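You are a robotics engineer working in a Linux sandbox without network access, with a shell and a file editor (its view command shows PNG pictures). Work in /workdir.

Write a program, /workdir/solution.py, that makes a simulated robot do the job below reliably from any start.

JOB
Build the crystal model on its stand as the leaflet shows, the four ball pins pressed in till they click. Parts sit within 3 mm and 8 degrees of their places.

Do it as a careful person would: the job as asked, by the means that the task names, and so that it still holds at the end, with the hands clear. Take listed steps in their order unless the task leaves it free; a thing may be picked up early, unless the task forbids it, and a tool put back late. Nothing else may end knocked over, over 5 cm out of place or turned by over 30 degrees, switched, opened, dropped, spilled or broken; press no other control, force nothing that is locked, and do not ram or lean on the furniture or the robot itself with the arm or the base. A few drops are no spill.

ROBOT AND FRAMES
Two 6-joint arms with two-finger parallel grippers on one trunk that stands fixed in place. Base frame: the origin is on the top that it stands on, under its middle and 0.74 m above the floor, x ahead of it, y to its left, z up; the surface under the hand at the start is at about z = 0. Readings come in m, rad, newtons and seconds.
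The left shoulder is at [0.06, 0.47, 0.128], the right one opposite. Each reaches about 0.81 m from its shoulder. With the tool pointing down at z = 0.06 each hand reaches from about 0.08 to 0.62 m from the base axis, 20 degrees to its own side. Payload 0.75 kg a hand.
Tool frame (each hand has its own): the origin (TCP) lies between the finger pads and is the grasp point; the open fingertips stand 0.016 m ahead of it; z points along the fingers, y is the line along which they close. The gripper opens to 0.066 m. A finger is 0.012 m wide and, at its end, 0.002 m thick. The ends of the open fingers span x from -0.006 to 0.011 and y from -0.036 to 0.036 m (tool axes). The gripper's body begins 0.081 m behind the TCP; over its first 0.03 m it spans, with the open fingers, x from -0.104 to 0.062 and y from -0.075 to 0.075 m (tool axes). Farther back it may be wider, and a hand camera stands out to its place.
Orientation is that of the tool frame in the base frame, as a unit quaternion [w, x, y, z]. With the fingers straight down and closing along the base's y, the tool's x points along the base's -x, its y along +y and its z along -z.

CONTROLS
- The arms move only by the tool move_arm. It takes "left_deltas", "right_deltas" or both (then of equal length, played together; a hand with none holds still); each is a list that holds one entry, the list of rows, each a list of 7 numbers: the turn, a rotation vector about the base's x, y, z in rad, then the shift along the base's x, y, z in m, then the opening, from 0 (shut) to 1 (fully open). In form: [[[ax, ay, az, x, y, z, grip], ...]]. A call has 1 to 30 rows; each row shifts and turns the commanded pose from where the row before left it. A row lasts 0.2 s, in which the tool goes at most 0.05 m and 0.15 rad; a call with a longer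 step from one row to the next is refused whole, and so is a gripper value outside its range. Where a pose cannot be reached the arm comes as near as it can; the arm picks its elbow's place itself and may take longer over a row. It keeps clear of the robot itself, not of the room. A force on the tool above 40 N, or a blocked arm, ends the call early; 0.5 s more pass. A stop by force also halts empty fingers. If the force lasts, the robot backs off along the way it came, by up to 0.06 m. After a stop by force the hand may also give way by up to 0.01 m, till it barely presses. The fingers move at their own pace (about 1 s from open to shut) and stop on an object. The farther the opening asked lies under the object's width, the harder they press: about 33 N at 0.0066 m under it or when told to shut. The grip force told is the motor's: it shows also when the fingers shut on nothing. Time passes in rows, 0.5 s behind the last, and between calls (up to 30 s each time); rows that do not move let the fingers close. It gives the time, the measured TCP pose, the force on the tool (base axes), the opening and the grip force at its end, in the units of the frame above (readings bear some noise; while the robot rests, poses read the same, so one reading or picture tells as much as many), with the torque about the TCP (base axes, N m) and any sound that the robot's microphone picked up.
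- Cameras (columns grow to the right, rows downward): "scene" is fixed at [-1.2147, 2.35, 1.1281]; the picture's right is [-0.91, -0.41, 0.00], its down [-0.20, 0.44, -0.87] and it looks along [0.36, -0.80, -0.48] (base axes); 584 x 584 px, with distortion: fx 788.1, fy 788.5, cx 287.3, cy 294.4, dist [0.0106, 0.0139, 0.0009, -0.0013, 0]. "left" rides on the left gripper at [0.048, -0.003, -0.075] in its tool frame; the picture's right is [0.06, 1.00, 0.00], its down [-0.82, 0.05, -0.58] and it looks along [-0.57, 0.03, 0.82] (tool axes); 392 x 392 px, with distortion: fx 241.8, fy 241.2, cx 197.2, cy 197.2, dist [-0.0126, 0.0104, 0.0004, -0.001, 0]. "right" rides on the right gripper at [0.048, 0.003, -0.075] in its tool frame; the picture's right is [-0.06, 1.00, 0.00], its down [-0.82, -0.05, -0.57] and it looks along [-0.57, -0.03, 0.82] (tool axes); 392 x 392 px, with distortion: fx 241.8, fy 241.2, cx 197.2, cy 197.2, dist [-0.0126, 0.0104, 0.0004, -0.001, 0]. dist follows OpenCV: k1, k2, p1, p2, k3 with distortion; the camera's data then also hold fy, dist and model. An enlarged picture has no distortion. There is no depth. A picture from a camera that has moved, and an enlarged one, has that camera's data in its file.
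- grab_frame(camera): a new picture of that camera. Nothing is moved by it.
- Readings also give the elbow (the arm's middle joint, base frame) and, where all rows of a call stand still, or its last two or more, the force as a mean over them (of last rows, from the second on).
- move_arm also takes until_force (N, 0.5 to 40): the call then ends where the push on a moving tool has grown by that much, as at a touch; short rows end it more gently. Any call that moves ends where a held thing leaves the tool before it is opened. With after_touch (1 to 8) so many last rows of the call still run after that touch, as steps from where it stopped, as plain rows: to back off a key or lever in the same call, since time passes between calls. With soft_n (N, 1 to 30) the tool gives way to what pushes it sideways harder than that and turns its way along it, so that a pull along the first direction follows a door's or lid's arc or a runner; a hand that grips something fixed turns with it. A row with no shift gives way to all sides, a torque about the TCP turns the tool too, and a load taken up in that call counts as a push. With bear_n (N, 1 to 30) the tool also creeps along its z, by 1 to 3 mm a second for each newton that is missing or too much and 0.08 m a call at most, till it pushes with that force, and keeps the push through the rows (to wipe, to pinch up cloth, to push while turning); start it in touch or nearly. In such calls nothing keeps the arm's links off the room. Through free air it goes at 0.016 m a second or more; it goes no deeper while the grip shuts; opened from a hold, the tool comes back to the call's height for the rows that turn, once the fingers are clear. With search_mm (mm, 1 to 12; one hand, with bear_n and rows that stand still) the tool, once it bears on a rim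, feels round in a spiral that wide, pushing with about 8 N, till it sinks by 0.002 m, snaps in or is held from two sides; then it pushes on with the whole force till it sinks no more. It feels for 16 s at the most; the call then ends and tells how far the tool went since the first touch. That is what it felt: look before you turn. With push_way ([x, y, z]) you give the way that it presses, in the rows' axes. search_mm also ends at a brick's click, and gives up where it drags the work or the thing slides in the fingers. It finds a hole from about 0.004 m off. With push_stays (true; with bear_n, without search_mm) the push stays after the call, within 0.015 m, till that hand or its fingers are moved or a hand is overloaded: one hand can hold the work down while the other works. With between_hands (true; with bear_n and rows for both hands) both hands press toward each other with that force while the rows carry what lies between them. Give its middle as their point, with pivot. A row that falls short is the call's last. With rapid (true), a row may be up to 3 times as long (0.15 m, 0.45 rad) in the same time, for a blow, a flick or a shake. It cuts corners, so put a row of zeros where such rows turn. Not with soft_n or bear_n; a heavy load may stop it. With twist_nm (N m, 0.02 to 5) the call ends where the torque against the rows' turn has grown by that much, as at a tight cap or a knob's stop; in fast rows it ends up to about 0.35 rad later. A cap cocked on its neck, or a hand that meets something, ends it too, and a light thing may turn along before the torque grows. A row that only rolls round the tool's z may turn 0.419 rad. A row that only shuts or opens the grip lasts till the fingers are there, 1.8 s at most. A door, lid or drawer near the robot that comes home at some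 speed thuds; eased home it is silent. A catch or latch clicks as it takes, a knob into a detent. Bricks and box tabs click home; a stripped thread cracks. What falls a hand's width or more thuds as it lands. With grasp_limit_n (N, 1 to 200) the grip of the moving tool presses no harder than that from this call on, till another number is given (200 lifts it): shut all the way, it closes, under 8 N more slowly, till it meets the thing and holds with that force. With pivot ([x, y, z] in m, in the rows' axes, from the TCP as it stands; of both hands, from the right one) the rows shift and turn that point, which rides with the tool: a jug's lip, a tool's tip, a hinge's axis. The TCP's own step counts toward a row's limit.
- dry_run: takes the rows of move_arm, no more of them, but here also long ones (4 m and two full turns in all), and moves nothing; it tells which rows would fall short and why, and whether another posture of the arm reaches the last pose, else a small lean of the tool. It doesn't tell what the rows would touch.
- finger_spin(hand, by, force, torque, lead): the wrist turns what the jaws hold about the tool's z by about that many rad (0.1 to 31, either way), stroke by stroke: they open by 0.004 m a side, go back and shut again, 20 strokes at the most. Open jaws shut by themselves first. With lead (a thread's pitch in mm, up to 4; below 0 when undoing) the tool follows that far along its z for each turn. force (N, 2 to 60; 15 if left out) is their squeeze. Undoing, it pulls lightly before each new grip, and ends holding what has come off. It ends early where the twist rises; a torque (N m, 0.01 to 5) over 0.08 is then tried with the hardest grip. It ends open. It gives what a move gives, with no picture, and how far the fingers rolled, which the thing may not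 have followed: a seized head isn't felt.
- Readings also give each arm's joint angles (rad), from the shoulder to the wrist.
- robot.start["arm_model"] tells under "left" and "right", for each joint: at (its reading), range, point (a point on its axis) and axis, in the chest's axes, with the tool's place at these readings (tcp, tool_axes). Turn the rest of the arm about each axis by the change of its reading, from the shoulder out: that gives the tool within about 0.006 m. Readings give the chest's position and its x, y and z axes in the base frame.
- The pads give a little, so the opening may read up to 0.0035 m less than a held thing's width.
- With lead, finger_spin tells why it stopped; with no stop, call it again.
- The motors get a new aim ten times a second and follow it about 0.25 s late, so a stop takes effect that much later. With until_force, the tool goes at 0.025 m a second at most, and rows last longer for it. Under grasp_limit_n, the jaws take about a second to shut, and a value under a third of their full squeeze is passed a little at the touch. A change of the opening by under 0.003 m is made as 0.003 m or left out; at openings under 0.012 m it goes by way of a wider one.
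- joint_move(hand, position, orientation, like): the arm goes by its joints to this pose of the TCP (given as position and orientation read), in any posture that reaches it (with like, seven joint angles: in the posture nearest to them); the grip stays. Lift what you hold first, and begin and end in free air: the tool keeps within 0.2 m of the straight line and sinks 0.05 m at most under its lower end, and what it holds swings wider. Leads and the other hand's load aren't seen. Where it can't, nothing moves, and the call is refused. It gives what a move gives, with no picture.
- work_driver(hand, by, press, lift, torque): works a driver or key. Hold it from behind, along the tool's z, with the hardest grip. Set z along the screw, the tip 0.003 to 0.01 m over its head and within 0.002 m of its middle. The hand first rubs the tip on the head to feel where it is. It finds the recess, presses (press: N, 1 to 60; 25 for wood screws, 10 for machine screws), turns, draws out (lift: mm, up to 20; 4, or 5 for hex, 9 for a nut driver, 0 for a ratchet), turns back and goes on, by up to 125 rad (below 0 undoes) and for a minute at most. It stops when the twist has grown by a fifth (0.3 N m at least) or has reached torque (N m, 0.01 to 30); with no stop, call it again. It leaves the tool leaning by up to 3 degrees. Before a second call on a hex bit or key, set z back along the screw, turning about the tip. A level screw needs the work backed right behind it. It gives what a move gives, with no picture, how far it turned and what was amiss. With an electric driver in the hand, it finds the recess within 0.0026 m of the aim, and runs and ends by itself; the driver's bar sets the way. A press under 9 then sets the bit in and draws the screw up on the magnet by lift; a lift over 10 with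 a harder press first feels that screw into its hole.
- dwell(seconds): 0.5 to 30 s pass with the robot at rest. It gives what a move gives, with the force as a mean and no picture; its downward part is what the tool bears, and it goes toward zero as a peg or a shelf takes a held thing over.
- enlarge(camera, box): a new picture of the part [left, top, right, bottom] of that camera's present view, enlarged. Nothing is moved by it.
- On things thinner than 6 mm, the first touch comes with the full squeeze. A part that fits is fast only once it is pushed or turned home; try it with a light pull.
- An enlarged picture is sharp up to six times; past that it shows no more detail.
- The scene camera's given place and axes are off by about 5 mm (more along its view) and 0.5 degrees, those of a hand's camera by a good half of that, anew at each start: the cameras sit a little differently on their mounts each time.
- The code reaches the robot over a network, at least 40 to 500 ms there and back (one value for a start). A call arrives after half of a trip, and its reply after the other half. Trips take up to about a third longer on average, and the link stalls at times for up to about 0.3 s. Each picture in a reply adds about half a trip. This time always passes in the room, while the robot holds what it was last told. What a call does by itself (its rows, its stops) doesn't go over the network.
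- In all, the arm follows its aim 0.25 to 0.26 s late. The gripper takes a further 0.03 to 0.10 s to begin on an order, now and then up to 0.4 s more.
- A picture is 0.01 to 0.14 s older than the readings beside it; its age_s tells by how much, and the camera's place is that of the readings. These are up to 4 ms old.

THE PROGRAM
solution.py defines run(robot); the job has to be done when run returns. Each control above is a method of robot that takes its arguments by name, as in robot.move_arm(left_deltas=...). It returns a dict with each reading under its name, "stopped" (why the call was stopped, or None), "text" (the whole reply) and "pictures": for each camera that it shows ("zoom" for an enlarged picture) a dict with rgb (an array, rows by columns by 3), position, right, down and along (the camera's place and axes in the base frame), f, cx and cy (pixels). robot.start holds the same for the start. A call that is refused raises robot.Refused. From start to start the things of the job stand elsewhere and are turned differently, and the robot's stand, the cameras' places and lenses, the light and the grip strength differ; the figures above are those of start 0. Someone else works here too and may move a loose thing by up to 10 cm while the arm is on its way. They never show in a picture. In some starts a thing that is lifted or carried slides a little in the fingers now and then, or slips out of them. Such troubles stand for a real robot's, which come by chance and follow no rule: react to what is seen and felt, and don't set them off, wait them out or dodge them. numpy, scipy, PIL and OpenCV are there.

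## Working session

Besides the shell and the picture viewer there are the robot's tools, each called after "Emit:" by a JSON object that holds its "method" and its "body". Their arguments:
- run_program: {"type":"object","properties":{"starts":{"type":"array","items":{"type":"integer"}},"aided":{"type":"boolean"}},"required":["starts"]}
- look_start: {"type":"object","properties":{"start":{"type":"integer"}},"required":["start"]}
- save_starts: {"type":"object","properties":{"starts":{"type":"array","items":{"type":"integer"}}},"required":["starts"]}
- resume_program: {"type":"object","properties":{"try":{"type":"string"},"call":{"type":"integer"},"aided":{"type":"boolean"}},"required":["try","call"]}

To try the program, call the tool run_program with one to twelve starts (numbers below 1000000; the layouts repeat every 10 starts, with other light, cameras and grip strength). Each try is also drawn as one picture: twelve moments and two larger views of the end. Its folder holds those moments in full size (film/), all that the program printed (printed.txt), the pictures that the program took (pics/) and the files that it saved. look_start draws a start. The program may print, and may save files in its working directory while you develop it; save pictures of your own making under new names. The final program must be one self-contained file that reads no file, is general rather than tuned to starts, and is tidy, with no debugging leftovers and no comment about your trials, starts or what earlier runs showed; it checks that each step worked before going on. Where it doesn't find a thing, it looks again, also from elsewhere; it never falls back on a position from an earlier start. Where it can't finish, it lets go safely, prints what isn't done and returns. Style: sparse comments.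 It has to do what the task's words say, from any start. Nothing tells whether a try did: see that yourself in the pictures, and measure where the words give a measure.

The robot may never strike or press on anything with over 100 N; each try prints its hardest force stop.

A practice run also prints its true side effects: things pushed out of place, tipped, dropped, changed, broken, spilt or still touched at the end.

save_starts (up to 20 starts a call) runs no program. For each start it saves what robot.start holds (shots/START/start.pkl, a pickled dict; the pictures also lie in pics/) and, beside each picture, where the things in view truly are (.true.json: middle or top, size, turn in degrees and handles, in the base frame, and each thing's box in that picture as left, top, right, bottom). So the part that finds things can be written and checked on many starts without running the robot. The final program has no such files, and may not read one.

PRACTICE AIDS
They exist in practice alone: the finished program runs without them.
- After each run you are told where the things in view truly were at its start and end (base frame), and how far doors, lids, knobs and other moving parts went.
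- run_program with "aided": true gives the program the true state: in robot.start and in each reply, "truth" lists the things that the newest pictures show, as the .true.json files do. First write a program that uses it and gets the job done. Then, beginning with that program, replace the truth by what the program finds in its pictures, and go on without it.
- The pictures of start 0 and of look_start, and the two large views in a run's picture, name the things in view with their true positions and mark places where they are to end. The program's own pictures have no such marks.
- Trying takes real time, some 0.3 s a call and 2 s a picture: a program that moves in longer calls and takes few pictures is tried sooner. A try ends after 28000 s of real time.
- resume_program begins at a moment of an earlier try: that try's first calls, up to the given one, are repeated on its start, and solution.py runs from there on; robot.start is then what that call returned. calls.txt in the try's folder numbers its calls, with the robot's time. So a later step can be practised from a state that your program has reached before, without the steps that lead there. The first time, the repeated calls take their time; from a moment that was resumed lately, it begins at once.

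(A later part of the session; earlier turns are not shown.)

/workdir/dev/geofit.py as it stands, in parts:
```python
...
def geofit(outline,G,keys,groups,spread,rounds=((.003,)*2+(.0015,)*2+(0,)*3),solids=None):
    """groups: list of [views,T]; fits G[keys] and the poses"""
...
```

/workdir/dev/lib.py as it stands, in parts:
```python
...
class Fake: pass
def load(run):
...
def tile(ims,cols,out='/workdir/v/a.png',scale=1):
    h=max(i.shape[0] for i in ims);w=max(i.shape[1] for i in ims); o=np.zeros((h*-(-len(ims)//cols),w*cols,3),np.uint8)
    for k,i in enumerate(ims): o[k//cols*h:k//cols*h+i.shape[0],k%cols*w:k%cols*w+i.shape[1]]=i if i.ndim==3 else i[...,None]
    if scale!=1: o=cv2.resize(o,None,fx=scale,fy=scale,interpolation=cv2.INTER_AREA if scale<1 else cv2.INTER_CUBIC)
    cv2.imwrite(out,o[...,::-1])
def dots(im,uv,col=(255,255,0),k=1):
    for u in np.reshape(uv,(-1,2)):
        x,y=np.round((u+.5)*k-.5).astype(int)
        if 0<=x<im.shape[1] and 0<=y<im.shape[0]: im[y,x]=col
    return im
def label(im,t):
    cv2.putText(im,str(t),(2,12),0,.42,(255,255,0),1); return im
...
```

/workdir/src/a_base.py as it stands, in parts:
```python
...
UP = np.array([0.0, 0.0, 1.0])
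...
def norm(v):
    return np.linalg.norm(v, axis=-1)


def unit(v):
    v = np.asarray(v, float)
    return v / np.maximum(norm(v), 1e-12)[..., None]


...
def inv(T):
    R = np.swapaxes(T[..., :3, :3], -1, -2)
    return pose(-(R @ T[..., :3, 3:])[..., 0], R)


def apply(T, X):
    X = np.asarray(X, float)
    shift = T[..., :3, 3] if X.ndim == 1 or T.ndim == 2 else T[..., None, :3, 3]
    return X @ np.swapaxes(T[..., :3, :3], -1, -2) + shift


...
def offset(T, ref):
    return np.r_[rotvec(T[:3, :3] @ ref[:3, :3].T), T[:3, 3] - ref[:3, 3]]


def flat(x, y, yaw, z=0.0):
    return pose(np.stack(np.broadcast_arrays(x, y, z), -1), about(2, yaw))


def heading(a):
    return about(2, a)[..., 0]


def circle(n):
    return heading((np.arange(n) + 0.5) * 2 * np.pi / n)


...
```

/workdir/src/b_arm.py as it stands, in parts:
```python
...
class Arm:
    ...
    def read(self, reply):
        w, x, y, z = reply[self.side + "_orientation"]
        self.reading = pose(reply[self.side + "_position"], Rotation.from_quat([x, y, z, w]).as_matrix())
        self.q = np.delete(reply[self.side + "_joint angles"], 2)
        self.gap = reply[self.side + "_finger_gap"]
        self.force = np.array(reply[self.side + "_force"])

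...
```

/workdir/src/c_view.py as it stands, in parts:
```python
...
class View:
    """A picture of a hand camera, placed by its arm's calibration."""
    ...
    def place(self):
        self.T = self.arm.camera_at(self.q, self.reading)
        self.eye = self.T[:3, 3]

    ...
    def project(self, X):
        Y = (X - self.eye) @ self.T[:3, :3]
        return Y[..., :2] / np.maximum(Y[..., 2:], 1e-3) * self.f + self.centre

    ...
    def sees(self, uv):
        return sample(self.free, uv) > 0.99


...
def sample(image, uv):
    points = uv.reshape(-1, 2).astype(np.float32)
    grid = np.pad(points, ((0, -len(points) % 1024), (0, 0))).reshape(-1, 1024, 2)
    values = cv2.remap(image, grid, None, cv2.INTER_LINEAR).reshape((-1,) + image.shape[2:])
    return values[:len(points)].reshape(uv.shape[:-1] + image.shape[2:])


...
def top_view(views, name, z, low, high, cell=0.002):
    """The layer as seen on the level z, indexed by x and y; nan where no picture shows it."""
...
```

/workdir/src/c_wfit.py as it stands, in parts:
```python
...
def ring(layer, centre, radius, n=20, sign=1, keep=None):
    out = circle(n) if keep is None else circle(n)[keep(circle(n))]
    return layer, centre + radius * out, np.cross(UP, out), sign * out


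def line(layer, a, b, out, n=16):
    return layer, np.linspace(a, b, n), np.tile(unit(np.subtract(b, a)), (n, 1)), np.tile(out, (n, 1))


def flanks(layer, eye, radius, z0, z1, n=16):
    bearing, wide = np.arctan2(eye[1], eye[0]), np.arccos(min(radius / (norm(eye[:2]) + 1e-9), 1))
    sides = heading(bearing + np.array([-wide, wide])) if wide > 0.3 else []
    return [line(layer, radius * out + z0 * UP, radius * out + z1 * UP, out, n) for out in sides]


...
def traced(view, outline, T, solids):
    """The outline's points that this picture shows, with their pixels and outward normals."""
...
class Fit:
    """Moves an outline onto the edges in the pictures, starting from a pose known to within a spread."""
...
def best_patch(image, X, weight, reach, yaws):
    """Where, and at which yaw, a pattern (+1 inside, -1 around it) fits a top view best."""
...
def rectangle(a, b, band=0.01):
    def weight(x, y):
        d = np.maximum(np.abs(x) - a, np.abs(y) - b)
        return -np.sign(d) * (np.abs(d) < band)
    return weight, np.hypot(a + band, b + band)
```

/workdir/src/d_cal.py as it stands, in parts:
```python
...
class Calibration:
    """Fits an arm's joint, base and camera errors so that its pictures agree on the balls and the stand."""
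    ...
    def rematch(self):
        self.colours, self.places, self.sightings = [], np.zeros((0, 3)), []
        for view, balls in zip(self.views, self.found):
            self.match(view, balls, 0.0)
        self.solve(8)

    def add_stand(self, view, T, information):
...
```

```bash
cd /workdir/dev && cat > t5.py <<'E'
from geofit import *
D=pickle.load(open('stand.pkl','rb')); V=[]
for d,T in D:
    v=View.__new__(View); v.__dict__=d; a=Fake(); a.cast=d['arm']; v.arm=a; V.append([[v],T])
GEO.update(tip=.144,mid=.144,col=.006,colz=.0205,foot=0.,tipr=.003,sock=.0064,sockz=.0195,bore=.0035)
def outline(eye):
    G=GEO
    parts = [ring("brass", c + G['sockz'] * UP, G['sock'],keep=lambda o:o@(eye-c)<0.03) for c in SOCKETS]+[ring("brass",G['colz']*UP,G['col'],keep=lambda o:o@eye<0.03)]
    parts += [ring("light", c + G['tip'] * UP, G['tipr']) for c in CORNERS]+[ring("light", G['mid'] * UP, G['tipr'])]
    for out in SOCKETS / 0.05:
        along, z = 0.07 * np.cross(UP, out), G['deck'] if out @ eye < 0.075 else G['foot']
        parts.append(line("wood", G['half'] * out - along + z * UP, G['half'] * out + along + z * UP, out))
    return parts
geofit(outline,GEO,['sock','sockz','tip','mid','tipr','half','col','colz','foot'],V,[.05]*3+[.01]*3)
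ims=[]
for (v,),T in V[3::14][:12]:
    im=cv2.resize(v.rgb,None,fx=1.3,fy=1.3,interpolation=cv2.INTER_CUBIC)
    for l,X,uv,n in traced(v,outline,T,None): dots(im,uv,(0,255,255),1.3)
    ims.append(im)
tile(ims[:9],3)
E
python3 t5.py
```

```text
{'sock': 6.19, 'sockz': 20.5, 'tip': 143.24, 'mid': 143.12, 'tipr': 2.3, 'half': 74.95, 'col': 6.17, 'colz': 20.51, 'foot': 8.47} {'brass': 0.251, 'light': 2.043, 'wood': 0.514}
{'sock': 6.17, 'sockz': 20.5, 'tip': 143.25, 'mid': 143.05, 'tipr': 2.26, 'half': 74.94, 'col': 6.17, 'colz': 20.38, 'foot': 10.15} {'brass': 0.12, 'light': 0.842, 'wood': 0.196}
{'sock': 6.17, 'sockz': 20.61, 'tip': 143.37, 'mid': 143.31, 'tipr': 2.36, 'half': 74.97, 'col': 6.16, 'colz': 20.55, 'foot': 11.91} {'brass': 0.106, 'light': 0.544, 'wood': 0.156}
{'sock': 6.17, 'sockz': 20.68, 'tip': 143.6, 'mid': 143.66, 'tipr': 2.48, 'half': 75.0, 'col': 6.16, 'colz': 20.65, 'foot': 14.35} {'brass': 0.091, 'light': 0.441, 'wood': 0.132}
{'sock': 6.17, 'sockz': 20.75, 'tip': 143.84, 'mid': 143.95, 'tipr': 2.57, 'half': 75.04, 'col': 6.16, 'colz': 20.76, 'foot': 16.7} {'brass': 0.086, 'light': 0.318, 'wood': 0.119}
{'sock': 6.17, 'sockz': 20.77, 'tip': 144.0, 'mid': 144.12, 'tipr': 2.65, 'half': 75.05, 'col': 6.16, 'colz': 20.79, 'foot': 17.87} {'brass': 0.083, 'light': 0.254, 'wood': 0.113}
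{'sock': 6.17, 'sockz': 20.77, 'tip': 144.09, 'mid': 144.21, 'tipr': 2.7, 'half': 75.05, 'col': 6.16, 'colz': 20.79, 'foot': 18.26} {'brass': 0.084, 'light': 0.214, 'wood': 0.106}
```

View /workdir/v/a.png

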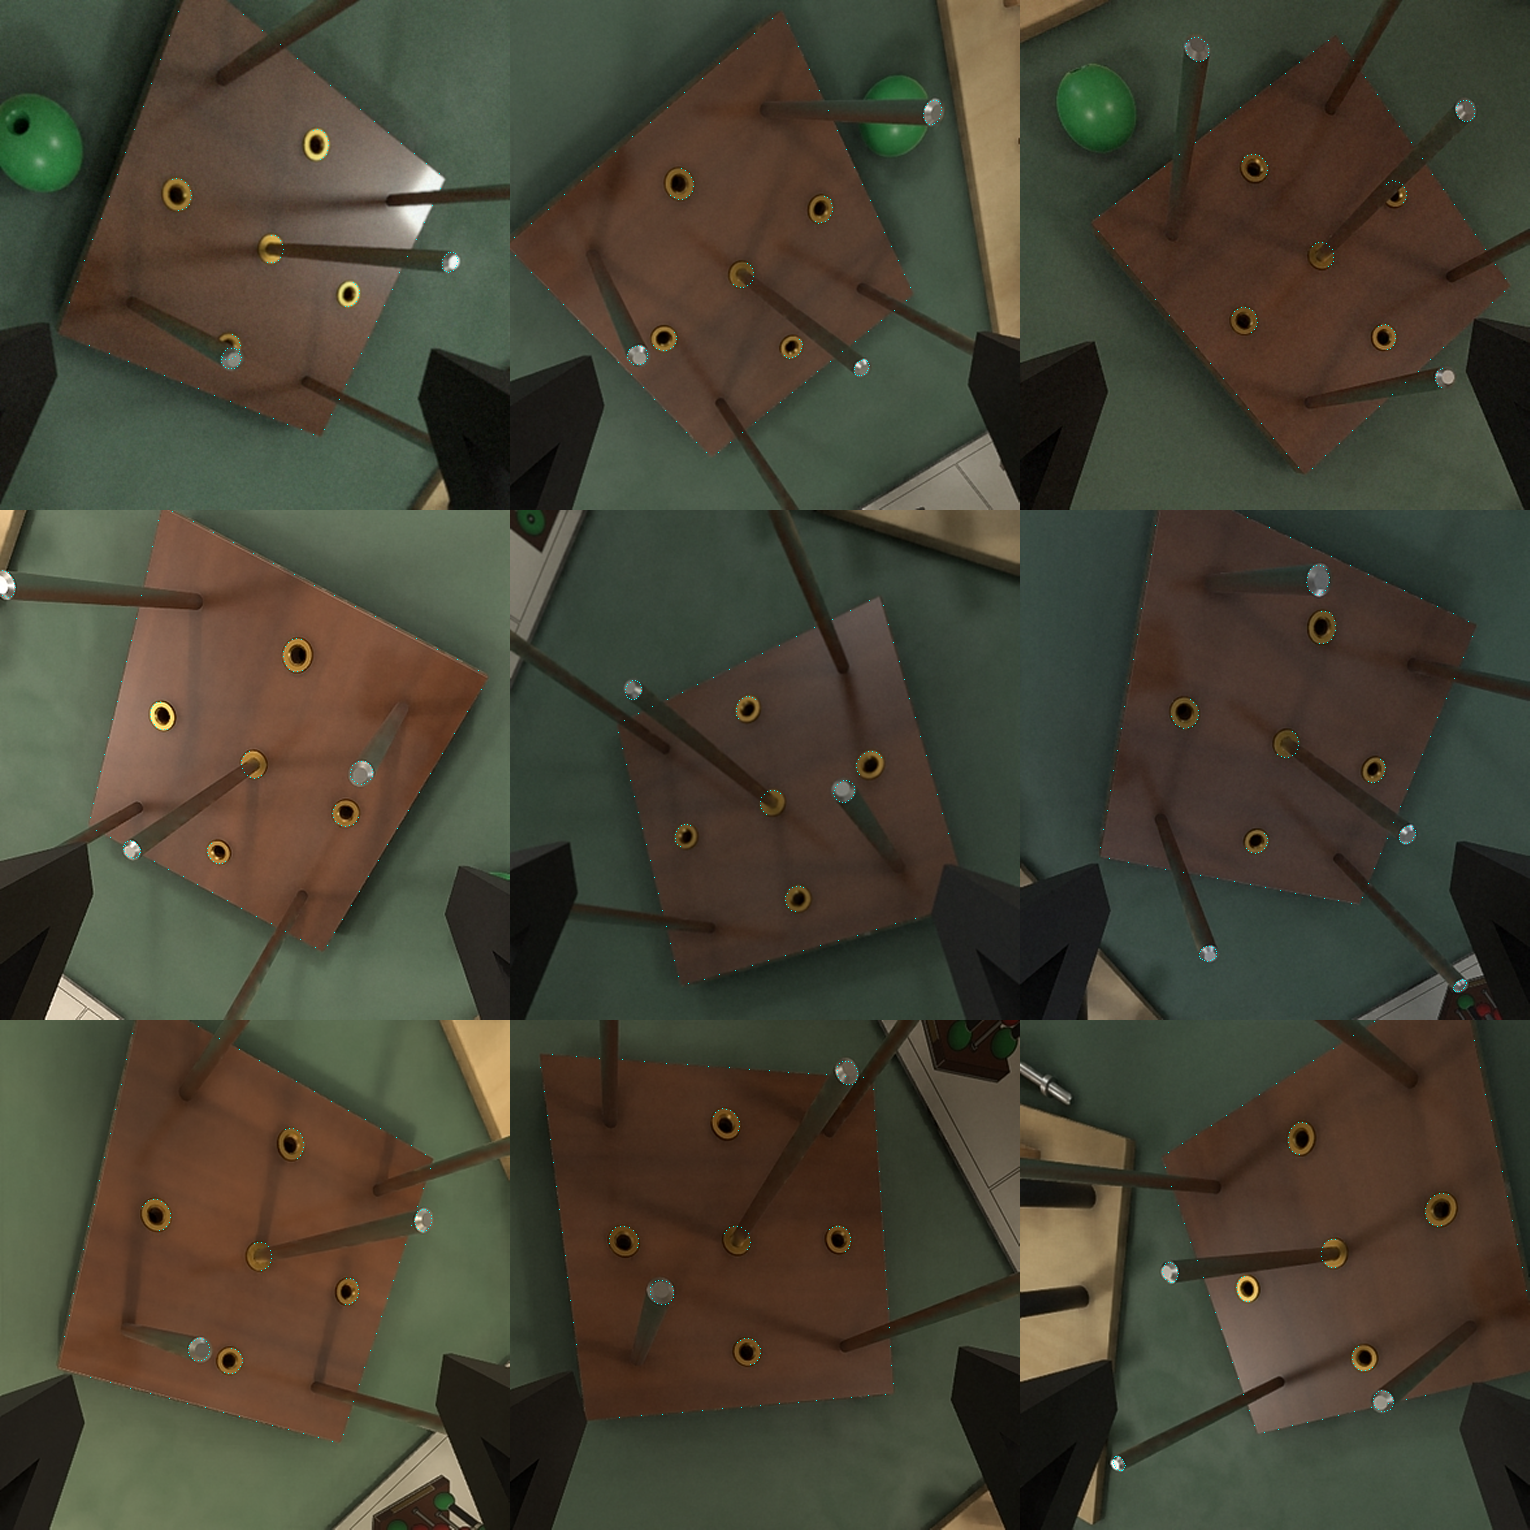

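```bash
cd /workdir/dev && cat >> t5.py <<'E'
L=[]
for (v,),T in V:
    eye=apply(inv(T),v.eye)
    for out in SOCKETS/.05:
        if v.sees(v.project(apply(T,np.array([out*.075-.01*UP,out*.075+.02*UP])))).all(): L.append(((out@eye-.075)/eye[2],id(v),v,T,out))
L.sort(key=lambda a:-a[0]); ims=[]
for o,_,v,T,out in L[:12]:
    s,z=np.meshgrid(np.arange(-.08,.08,.0004),np.arange(.03,-.02,-.0002))
    im=sample(v.rgb,v.project(apply(T,out*.075+s[...,None]*np.cross(UP,out)+z[...,None]*UP)))
    im=np.clip(im*2.5,0,255).astype(np.uint8)
    for zz in np.arange(-.01,.021,.005): im[int(round((.03-zz)/.0002)),190:210]=(255,255,0) if abs(zz)>1e-6 else (255,0,0)
    ims.append(label(im,round(o,2)))
tile(ims,4)
E
sed -i 's/foot=0\./foot=.018/;s/sockz=.0195/sockz=.0205/;s/tipr=.003/tipr=.0028/' t5.py; python3 t5.py
```

```text
{'sock': 6.18, 'sockz': 20.85, 'tip': 143.46, 'mid': 143.36, 'tipr': 2.16, 'half': 75.08, 'col': 6.17, 'colz': 20.78, 'foot': 18.64} {'brass': 0.349, 'light': 1.984, 'wood': 0.538}
{'sock': 6.18, 'sockz': 20.72, 'tip': 143.46, 'mid': 143.27, 'tipr': 2.18, 'half': 75.06, 'col': 6.18, 'colz': 20.59, 'foot': 17.8} {'brass': 0.099, 'light': 0.823, 'wood': 0.142}
{'sock': 6.17, 'sockz': 20.76, 'tip': 143.51, 'mid': 143.42, 'tipr': 2.29, 'half': 75.04, 'col': 6.16, 'colz': 20.7, 'foot': 18.18} {'brass': 0.092, 'light': 0.543, 'wood': 0.118}
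{'sock': 6.17, 'sockz': 20.75, 'tip': 143.65, 'mid': 143.68, 'tipr': 2.42, 'half': 75.04, 'col': 6.16, 'colz': 20.74, 'foot': 18.26} {'brass': 0.084, 'light': 0.459, 'wood': 0.105}
{'sock': 6.17, 'sockz': 20.77, 'tip': 143.83, 'mid': 143.93, 'tipr': 2.52, 'half': 75.05, 'col': 6.16, 'colz': 20.78, 'foot': 18.4} {'brass': 0.083, 'light': 0.341, 'wood': 0.102}
{'sock': 6.17, 'sockz': 20.77, 'tip': 143.97, 'mid': 144.08, 'tipr': 2.61, 'half': 75.05, 'col': 6.16, 'colz': 20.8, 'foot': 18.45} {'brass': 0.083, 'light': 0.275, 'wood': 0.102}
{'sock': 6.17, 'sockz': 20.77, 'tip': 144.05, 'mid': 144.17, 'tipr': 2.67, 'half': 75.05, 'col': 6.16, 'colz': 20.8, 'foot': 18.45} {'brass': 0.084, 'light': 0.227, 'wood': 0.102}
```

View /workdir/v/a.png

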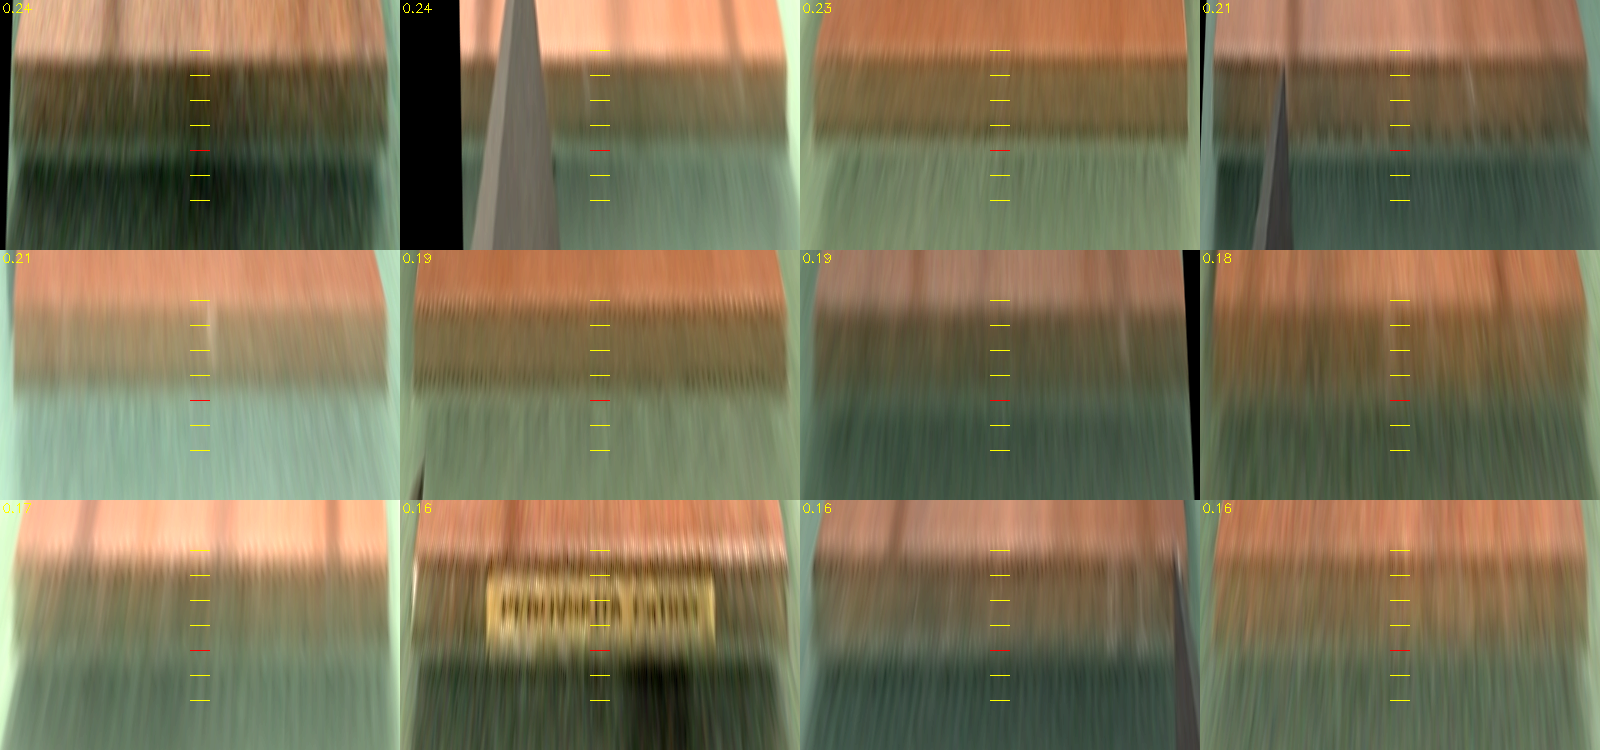

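```bash
cd /workdir && cat > src/b_parts.py <<'E'


# ---------------------------------------------------------------- the kit

RADIUS = {"green": 0.017, "red": 0.015}
FINGER_HULL = np.array([[x, y, z] for z, xs, ys in ((0.018, (-0.005, 0.010), (-0.002, 0.004)),
                                                    (-0.06, (-0.025, 0.031), (0.0, 0.023))) for x in xs for y in ys])
CORNERS = circle(4) * 0.05 * np.sqrt(2)
SOCKETS = heading(np.arange(4) * np.pi / 2) * 0.05
CENTRE = np.zeros((1, 3))
RODS = np.r_[CORNERS, CENTRE]
DECK, SOCKET_TOP, ROD_SHOULDER, ROD_TOP = 0.018, 0.0205, 0.144, 0.151


def deck_outline(eye):
    parts = [ring("brass", c + SOCKET_TOP * UP, 0.00617, keep=lambda out: out @ unit(eye - c) < 0.12)
             for c in np.r_[SOCKETS, CENTRE]]
    return parts + border("wood", 0.075, 0.075, DECK)


def stand_outline(eye):
    return deck_outline(eye) + [ring("light", c + ROD_SHOULDER * UP, 0.0029) for c in RODS]
E
python3 - <<'E'
s=open('/workdir/src/c_wfit.py').read()
s=s.replace('''def flanks(''','''def border(layer, a, b, z, sign=1, share=0.93):
    half = np.array([a, b, 0])
    return [line(layer, (out - share * along) * half + z * UP, (out + share * along) * half + z * UP, sign * out)
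            for out, along in zip(heading(np.arange(4) * np.pi / 2), heading(np.arange(1, 5) * np.pi / 2))]


def flanks(''')
open('/workdir/src/c_wfit.py','w').write(s)
E
cd dev; rm stand.pkl glob.pkl; cat > t.py <<'E'
from lib import *
ims=[];CAL={}
for s in range(20,30):
    arms,views,log=load(f'007_start{s}'); t=time.time()
    TR=[t for v in views for t in v.truth]
    for a in arms.values():
        C=Calibration(a); V=[v for v in views if v.arm is a]
        for v in V[:13]: v.place(); C.add(v)
        C.rematch()
        im,X=top_view(V[:13],'wood',.018,(.05,-.3),(.6,.3))
        sc,T=best_patch(im.clip(-.1,.4),X,*rectangle(.075,.075),np.radians(np.arange(0,90,3)))
        sup=[]
        for v in V[13:]:
            v.place(); C.add(v)
            F=Fit(deck_outline,T,[v],[.02,.02,.03,.006,.006,.006],.01)
            F=Fit(stand_outline,F.T,[v],[.02,.02,.03,.006,.006,.006],.0007); sup.append(F.support)
            if F.support>.5: C.add_stand(v,F.T,F.information); T=flat(*C.stands[-1])
        C.rematch()
        if not C.stand_sightings: continue
        e=np.array([offset(v.T@seen,flat(*C.stands[k])) for v,k,seen,W in C.stand_sightings])*1000
        tip=np.array([apply(v.T@seen,[0,0,.15])-apply(flat(*C.stands[k]),[0,0,.15]) for v,k,seen,W in C.stand_sightings])*1000
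        P=np.array([t['centre'] for t in TR if 'bead' in t['name'] and 'spindle' not in t['name']])
        n=np.bincount([k for _,k,_,_ in C.sightings]); A=C.places[n>=3]; B=P[norm(A[:,None]-P).argmin(1)]; ok=norm(A-B)<.03
        print(s,a.side,round(sc,2),round(min(sup),2),len(C.stands),np.sqrt((e**2).mean(0)),np.sqrt((tip**2).mean(0)),'dz',((A-B)[ok,2]*1000).round(1))
        CAL[s,a.side]=(a.cal,C.stands[-1],C.places[n>=3],np.array(C.colours)[n>=3])
pickle.dump(CAL,open('cal.pkl','wb'))
E
python3 t.py
```

```text
20 left 0.2 0.32 1 [3.68 1.63 0.73 0.11 0.32 0.22] [0.32 0.33 0.22] dz [-6.  -6.4 -6.2 -6.4 -6.4 -6.8 -6.5 -6.2 -5.5 -5.6]
20 right 0.24 0.79 1 [0.56 0.45 0.94 0.21 0.2  0.15] [0.19 0.18 0.15] dz [-8.5 -6.2 -7.7 -6. ]
21 left 0.26 0.78 1 [0.54 0.4  0.76 0.21 0.19 0.2 ] [0.21 0.15 0.2 ] dz [-5.5 -5.8 -5.8 -5.5 -6.1 -7.1 -6.3 -5.7 -6.  -6.5]
21 right 0.27 0.78 1 [0.98 0.62 0.8  0.28 0.3  0.15] [0.22 0.2  0.15] dz [-7.5 -7.3 -6.4 -6.5 -5.8 -8.3]
22 left 0.19 0.36 1 [5.65 6.69 1.02 0.17 0.16 0.28] [1.05 0.75 0.29] dz [-5.1 -6.2 -6.2 -6.8 -6.3 -7.1 -6.7 -5.8 -6.3 -5.7 -5.4]
22 right 0.23 0.8 1 [0.36 0.39 0.45 0.08 0.12 0.11] [0.08 0.11 0.11] dz [-6.5]
23 left 0.25 0.74 1 [0.44 0.46 0.9  0.17 0.23 0.2 ] [0.17 0.21 0.2 ] dz [-6.7 -6.4 -6.2 -6.1 -7.2 -6.5 -7.  -6.7 -5.2]
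23 right 0.21 0.74 1 [2.67 1.88 0.66 0.16 0.12 0.12] [0.22 0.39 0.12] dz []
24 left 0.24 0.72 1 [1.11 1.07 2.35 0.52 0.36 0.26] [0.49 0.22 0.26] dz [-6.8 -7.6 -6.8 -6.7 -6.  -7.4 -7.5 -6.8 -6.7 -5.1]
24 right 0.2 0.81 1 [0.53 0.25 0.4  0.15 0.18 0.21] [0.14 0.14 0.21] dz [-6.8]
25 left 0.24 0.82 1 [0.54 0.42 0.64 0.15 0.22 0.2 ] [0.13 0.2  0.2 ] dz [-5.  -5.5 -6.4 -6.2 -6.2 -6.2 -5.3 -5.  -6.4 -6. ]
25 right 0.2 0.47 1 [0.31 0.74 0.52 0.07 0.12 0.21] [0.1  0.13 0.21] dz []
26 left 0.22 0.78 1 [1.07 0.78 1.44 0.52 0.26 0.17] [0.42 0.14 0.17] dz [-5.9 -5.4 -5.3 -6.3 -5.7 -4.9 -5.4 -5.2 -5.1]
26 right 0.27 0.82 1 [0.58 0.23 0.63 0.18 0.16 0.21] [0.18 0.1  0.21] dz [-7.2 -7.7]
27 left 0.27 0.82 1 [0.47 0.33 0.61 0.13 0.11 0.18] [0.12 0.12 0.18] dz [-6.4 -5.3 -6.5 -6.6 -6.7 -6.8 -6.8 -6.7 -6.2]
27 right 0.23 0.63 1 [1.45 6.71 0.3  0.25 0.1  0.41] [0.77 0.29 0.42] dz [-7.8 -8.1]
28 left 0.2 0.74 1 [0.95 1.8  0.8  0.17 0.15 0.21] [0.22 0.21 0.21] dz [-5.5 -6.2 -6.4 -6.7 -6.5 -6.  -6.4 -6.2 -6.1 -5.6]
28 right 0.25 0.46 1 [0.42 0.31 0.52 0.09 0.1  0.2 ] [0.1  0.09 0.2 ] dz [-4.4 -5.3]
29 right 0.2 0.28 1 [0.02 0.41 0.09 0.01 0.01 0.02] [0.05 0.   0.02] dz []
```

```bash
cd /workdir && sed -i 's/= 0.018, 0.0205, 0.144, 0.151/= 0.024, 0.0265, 0.15, 0.151/' src/b_parts.py && cd dev && sed -i "s/'wood',.018/'wood',DECK/" t.py && python3 t.py | cut -c1-150 | head -6; cat > t6.py <<'E'
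from lib import *
CAL=pickle.load(open('cal.pkl','rb'))
def mosaic(V,z,low,high,cell):
    x,y=np.meshgrid(np.arange(low[0],high[0],cell),np.arange(low[1],high[1],cell),indexing='ij'); X=np.stack([x,y,np.full_like(x,z)],-1); S=[]
    for v in V:
        uv=v.project(X); S.append(np.where(v.sees(uv)[...,None],sample(v.rgb,uv),np.nan).astype(np.float32))
    import warnings; warnings.simplefilter('ignore')
    return np.nan_to_num(np.nanmedian(S,0)).astype(np.uint8)[::-1,::-1].copy()
def get(s):
    arms,views,log=load(f'007_start{s}')
    for a in arms.values(): a.cal=CAL[s,a.side][0]
    for v in views: v.place()
    return arms,views,log
if __name__=='__main__':
  ims=[]
  for s in range(20,29):
    arms,views,log=get(s)
    ims.append(label(np.hstack([mosaic([v for v in views if v.arm.side=='left'][:13],.009,(-.05,0),(.75,.7),.0025),mosaic([v for v in views if v.arm.side=='right'][:13],.009,(-.05,-.7),(.75,0),.0025)]),s))
  tile(ims,3)
E
python3 t6.py
```

```text
20 left 0.23 0.79 1 [3.3  1.66 0.81 0.21 0.34 0.22] [0.34 0.34 0.22] dz [-0.4 -1.  -0.6 -0.9 -0.6 -1.1 -0.8 -0.5  0.3  0.4]
20 right 0.27 0.2 1 [0.73 0.28 0.13 0.03 0.27 0.2 ] [0.06 0.2  0.2 ] dz [-3.7 -2.  -3.6 -0.5]
21 left 0.28 0.78 1 [0.55 0.42 0.75 0.21 0.19 0.2 ] [0.21 0.15 0.2 ] dz [ 0.3  0.   0.   0.4 -0.3 -1.4 -0.6  0.1 -0.1 -0.7]
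21 right 0.3 0.78 1 [1.   0.62 0.79 0.28 0.31 0.15] [0.22 0.2  0.15] dz [-2.  -1.7 -0.6 -0.8 -0.2 -2.6]
22 left 0.22 0.82 1 [0.83 0.42 0.43 0.17 0.15 0.14] [0.18 0.14 0.14] dz [ 0.8 -0.2 -0.3 -0.8 -0.3 -1.2 -0.7  0.2 -0.3  0.3  0.5]
22 right 0.26 0.81 1 [0.35 0.38 0.45 0.09 0.12 0.11] [0.08 0.11 0.11] dz [-0.6]Traceback (most recent call last):
  File "/workdir/dev/t6.py", line 17, in <module>
    arms,views,log=get(s)
                   ~~~^^^
  File "/workdir/dev/t6.py", line 11, in get
    for a in arms.values(): a.cal=CAL[s,a.side][0]
                                  ~~~^^^^^^^^^^
KeyError: (27, 'right')
```

View /workdir/v/a.png

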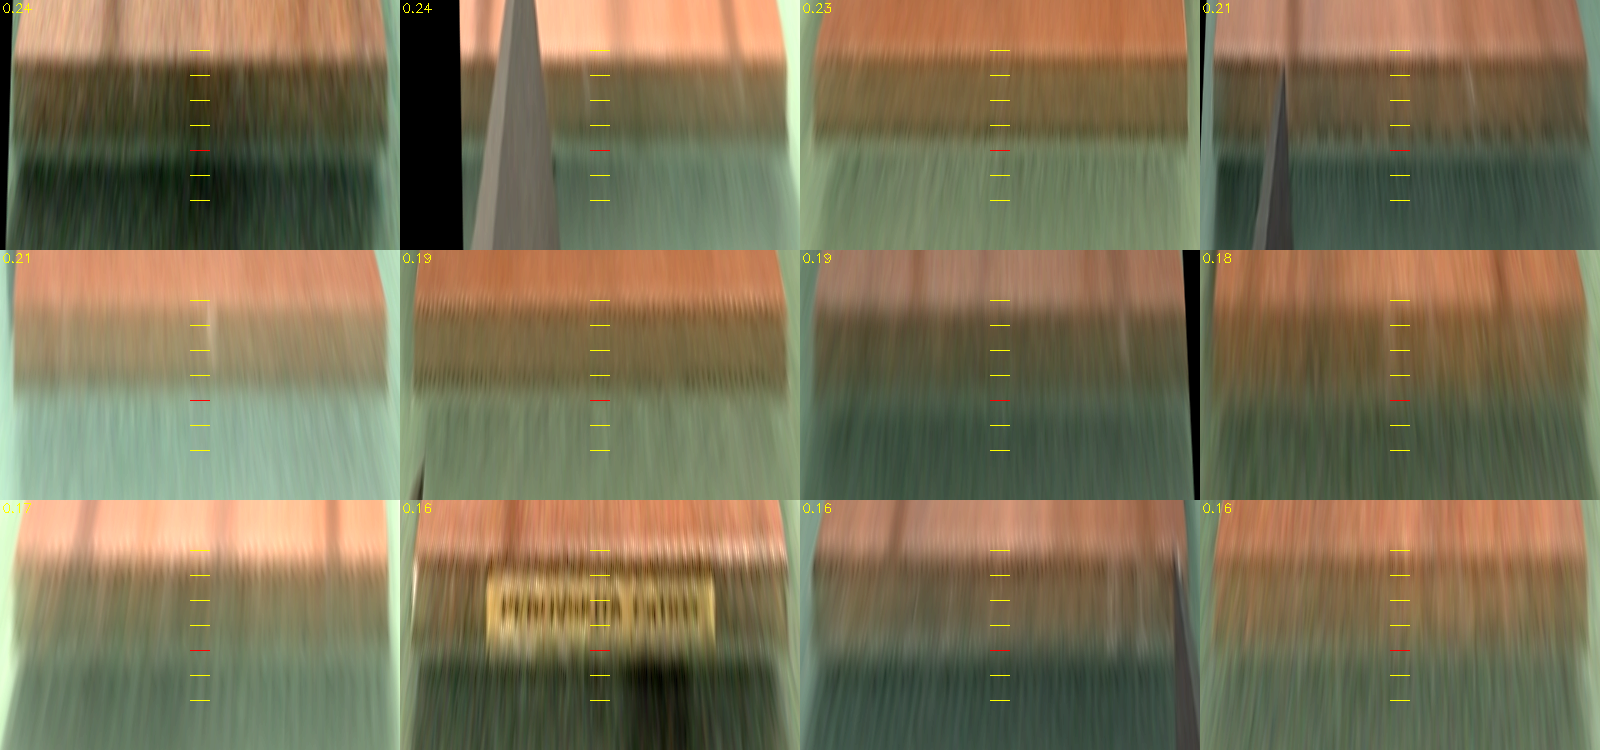

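```bash
cd /workdir/dev && python3 - <<'E'
s=open('t.py').read()
s=s.replace('''            F=Fit(deck_outline,T,[v],[.02,.02,.03,.006,.006,.006],.01)
            F=Fit(stand_outline,F.T,[v],[.02,.02,.03,.006,.006,.006],.0007); sup.append(F.support)
            if F.support>.5:''','''            F=fit(v,T)
            if F.support<.7:
                im,X=top_view([v],'wood',DECK,T[:2,3]-.22,T[:2,3]+.22,.003)
                F=fit(v,best_patch(im.clip(-.1,.4),X,*rectangle(.075,.075),np.arctan2(T[1,0],T[0,0])+np.radians(np.arange(-45,45,3)))[1])
            sup.append(F.support)
            if F.support>.7:''')
s=s.replace('ims=[];','''def fit(v,T):
    F=Fit(deck_outline,T,[v],[.02,.02,.03,.006,.006,.006],.008)
    return Fit(stand_outline,F.T,[v],[.02,.02,.03,.006,.006,.006],.0007)
ims=[];''')
open('t.py','w').write(s)
E
python3 t.py | cut -c1-150; python3 t6.py
```

```text
20 left 0.23 0.8 1 [3.32 1.65 0.81 0.21 0.34 0.22] [0.34 0.34 0.22] dz [-0.4 -1.  -0.6 -0.9 -0.6 -1.1 -0.8 -0.5  0.3  0.4]
20 right 0.27 0.79 1 [0.55 0.4  0.94 0.21 0.21 0.15] [0.19 0.18 0.15] dz [-3.4 -1.4 -3.  -0.1]
21 left 0.28 0.78 1 [0.54 0.42 0.75 0.21 0.19 0.2 ] [0.21 0.15 0.2 ] dz [ 0.3  0.   0.   0.4 -0.3 -1.4 -0.6  0.1 -0.1 -0.7]
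21 right 0.3 0.78 1 [1.   0.62 0.79 0.28 0.31 0.14] [0.22 0.2  0.14] dz [-2.  -1.7 -0.6 -0.8 -0.2 -2.6]
22 left 0.22 0.82 1 [0.87 0.42 0.44 0.17 0.15 0.15] [0.18 0.15 0.15] dz [ 0.8 -0.2 -0.3 -0.8 -0.3 -1.2 -0.6  0.2 -0.2  0.3  0.4]
22 right 0.26 0.81 1 [0.35 0.38 0.46 0.08 0.12 0.11] [0.08 0.11 0.11] dz [-0.6]
23 left 0.29 0.73 1 [0.45 0.44 0.89 0.17 0.23 0.19] [0.18 0.22 0.19] dz [-0.9 -0.6 -0.4 -0.3 -1.5 -0.7 -1.2 -0.9  0.6]
23 right 0.26 0.83 1 [0.56 0.33 0.58 0.13 0.13 0.09] [0.14 0.12 0.09] dz []
24 left 0.25 0.72 1 [1.17 1.03 2.36 0.52 0.36 0.26] [0.5  0.22 0.26] dz [-1.3 -2.  -1.2 -1.1 -0.4 -1.8 -1.9 -1.2 -1.1  0.5]
24 right 0.24 0.81 1 [0.52 0.24 0.4  0.15 0.18 0.21] [0.14 0.14 0.21] dz [-2.5]
25 left 0.26 0.82 1 [0.57 0.41 0.63 0.14 0.22 0.19] [0.14 0.2  0.19] dz [ 0.7  0.3 -0.6 -0.4 -0.4 -0.4  0.5  0.8 -0.5 -0.1]
25 right 0.22 0.8 1 [0.3  0.63 0.51 0.07 0.12 0.19] [0.09 0.13 0.19] dz []
26 left 0.26 0.78 1 [1.11 0.78 1.45 0.52 0.27 0.18] [0.43 0.15 0.18] dz [-0.4  0.4  0.3 -0.7 -0.1  0.8  0.2  0.5  0.6]
26 right 0.32 0.82 1 [0.59 0.24 0.64 0.18 0.16 0.21] [0.18 0.1  0.21] dz [-1.7 -2.6]
27 left 0.3 0.82 1 [0.51 0.35 0.61 0.13 0.11 0.17] [0.13 0.14 0.17] dz [-0.6  0.4 -0.7 -0.9 -0.9 -1.1 -1.1 -1.  -0.4]
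27 right 0.24 0.8 1 [0.33 0.33 0.21 0.09 0.07 0.15] [0.09 0.05 0.15] dz [-3.3 -2.7]
28 left 0.23 0.74 1 [0.94 1.75 0.8  0.17 0.15 0.21] [0.21 0.21 0.21] dz [ 0.4 -0.4 -0.5 -0.9 -0.6 -0.1 -0.7 -0.3 -0.2  0.3]
28 right 0.28 0.79 1 [0.36 0.27 0.49 0.09 0.1  0.2 ] [0.09 0.1  0.2 ] dz [1.1 1.7]
29 left 0.27 0.47 1 [3.25 2.43 1.95 0.28 0.22 0.43] [0.58 0.31 0.43] dz [-0.7 -1.6 -0.9 -1.1 -1.2 -1.1 -0.7 -1.5  0.2 -0.7]
29 right 0.21 0.38 1 [6.74 5.12 5.77 0.36 0.7  0.88] [1.12 0.35 0.88] dz []
```

View /workdir/v/a.png

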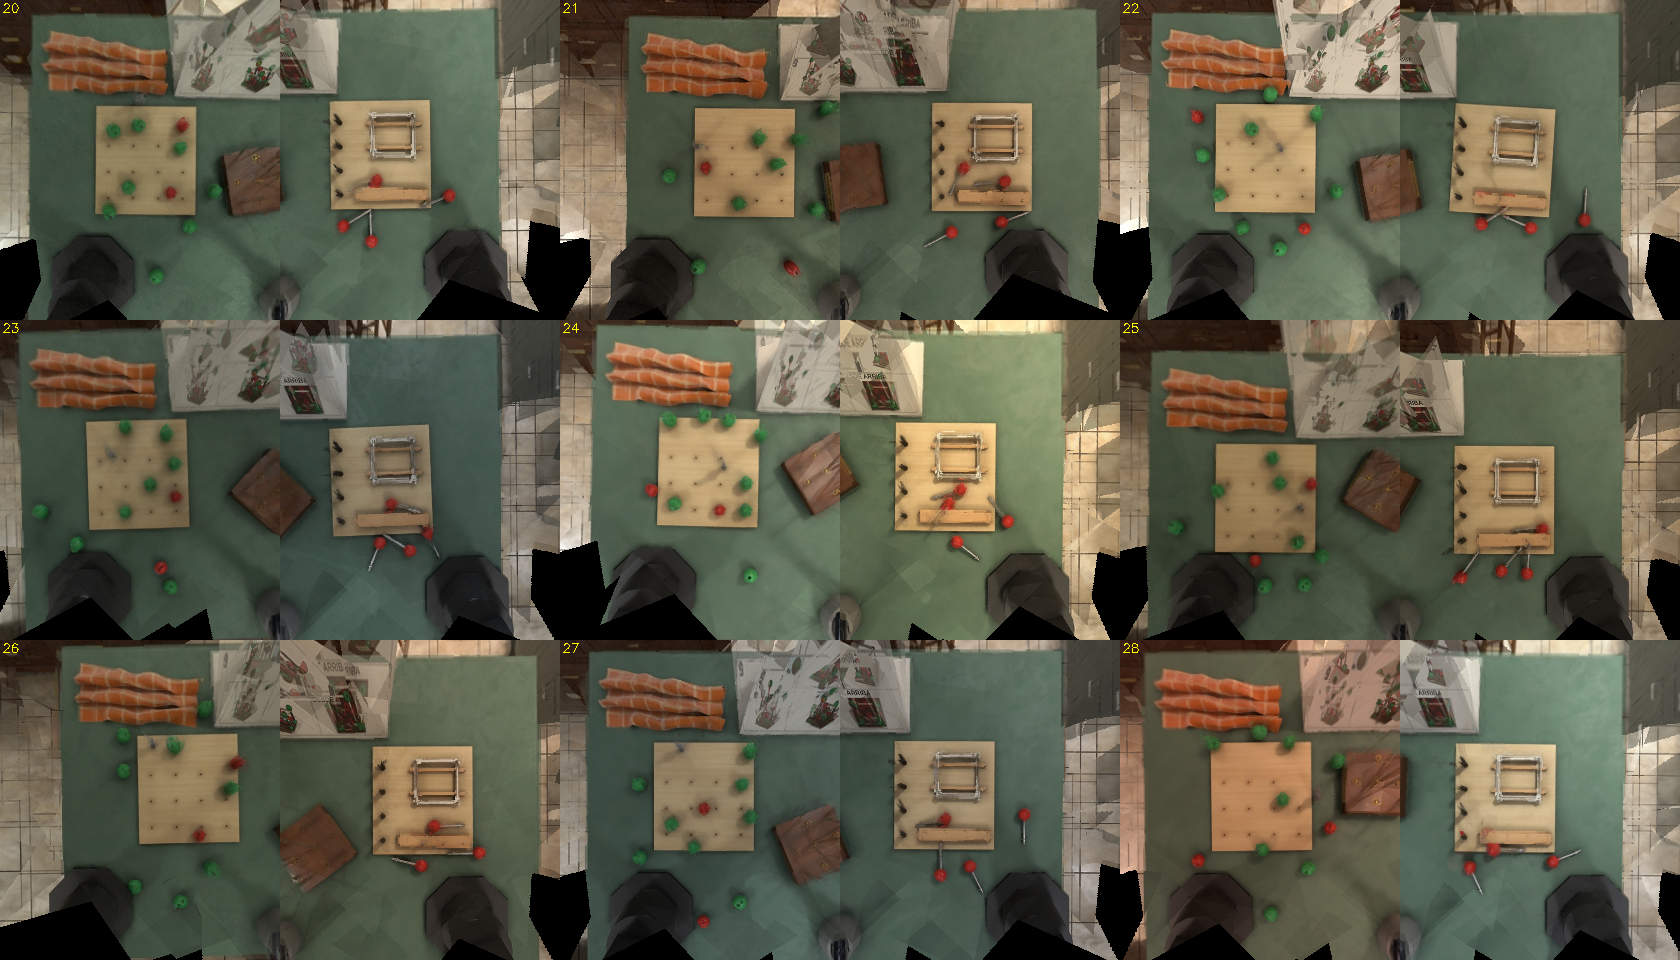

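```bash
cd /workdir/dev && cat > t7.py <<'E'
from t6 import *
from geofit import geofit
G=dict(a=.135,b=.125)
def tray(eye): return [l for l in border('warm',G['a'],G['b'],.009) if l[3][0]@(eye-l[1][0])<0]
groups={'left':[],'right':[]}
for s in range(20,29):
    arms,views,log=get(s); P={}
    for a in arms.values():
        V=[v for v in views if v.arm is a][:13]
        im,X=top_view(V,'warm',.009,(.1,min(0,-a.sign*.65)),(.6,max(0,-a.sign*.65)),.004)
        sc,T=best_patch(im.clip(0,.7),X,*rectangle(.135,.125,.02),np.radians(np.arange(-12,13,1)))
        F=Fit(tray,T,V,[.01,.01,.02,.005,.005,.003]); groups[a.side].append([V,F.T]); P[a.side]=F.T
        print(s,a.side,round(sc,2),round(F.support,2),offset(F.T,np.eye(4))*1000,end=' | ')
        for v in V: v.layers={}
    print()
for k in groups: geofit(tray,G,['a','b'],groups[k][:5],[.002,.002,.02,.005,.005,.0005],(.002,0,0))
ims=[]
for side in groups:
    V,T=groups[side][2]
    for v in V: v.T=inv(T)@v.T; v.eye=v.T[:3,3]
    im=mosaic(V,.009,(-.15,-.15),(.15,.15),.0004)
    for x in np.arange(-.1,.11,.05):
        for y in np.arange(-.1,.11,.05): cv2.drawMarker(im,(int((.15-y)/.0004),int((.15-x)/.0004)),(0,0,255),0,8)
    ims.append(im)
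tile(ims,2)
pickle.dump({(20+i,k):g[1] for k in groups for i,g in enumerate(groups[k])},open('trays.pkl','wb'))
E
python3 t7.py
```

```text
20 left 0.37 0.96 [  0.07  -0.71  -9.68 347.93 334.15  -0.43] | 20 right 0.37 0.93 [   1.71    0.35   14.55  362.07 -252.32   -0.33] | 
21 left 0.37 0.94 [  1.78  -2.01  -6.57 342.17 237.25  -0.2 ] | 21 right 0.38 0.93 [   0.68    1.12   -4.3   356.54 -356.05   -0.9 ] | 
22 left 0.36 0.92 [ -0.41   0.73  -8.91 353.39 335.01  -0.73] | 22 right 0.36 0.9 [  -0.92   -0.78  -62.03  348.24 -257.01   -0.42] | 
23 left 0.37 0.95 [ -0.75  -0.5   30.39 362.94 354.44  -0.21] | 23 right 0.38 0.93 [  -1.79    0.12   41.78  347.66 -253.78   -0.71] | 
24 left 0.32 0.79 [ -2.99   3.62 -22.38 368.25 328.27  -0.77] | 24 right 0.33 0.92 [  -0.6     1.54   -9.25  356.83 -264.42   -0.47] | 
25 left 0.34 0.92 [  1.28   2.14  -9.46 303.33 334.85   0.07] | 25 right 0.39 0.91 [  -1.58   -0.21   -4.27  298.69 -261.55   -0.71] | 
26 left 0.35 0.89 [ -3.88   0.75  19.54 376.81 227.9    0.  ] | 26 right 0.36 0.88 [   0.46   -2.52    3.64  347.94 -358.11   -1.14] | 
27 left 0.35 0.88 [ -1.05  -1.05  -1.76 357.64 339.24  -0.82] | 27 right 0.39 0.93 [  -1.67   -1.49   -4.75  360.42 -262.13    0.1 ] | 
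28 left 0.35 0.89 [ -0.43   0.78  11.72 357.75 345.45  -0.11] | 28 right 0.35 0.88 [  -0.69    0.86  -11.64  354.1  -264.24   -0.55] | 
{'a': 135.19, 'b': 125.14} {'warm': 0.192}
{'a': 135.25, 'b': 125.19} {'warm': 0.17}
{'a': 135.28, 'b': 125.22} {'warm': 0.169}
{'a': 135.18, 'b': 125.17} {'warm': 0.276}
{'a': 135.19, 'b': 125.18} {'warm': 0.208}
{'a': 135.21, 'b': 125.2} {'warm': 0.207}
```

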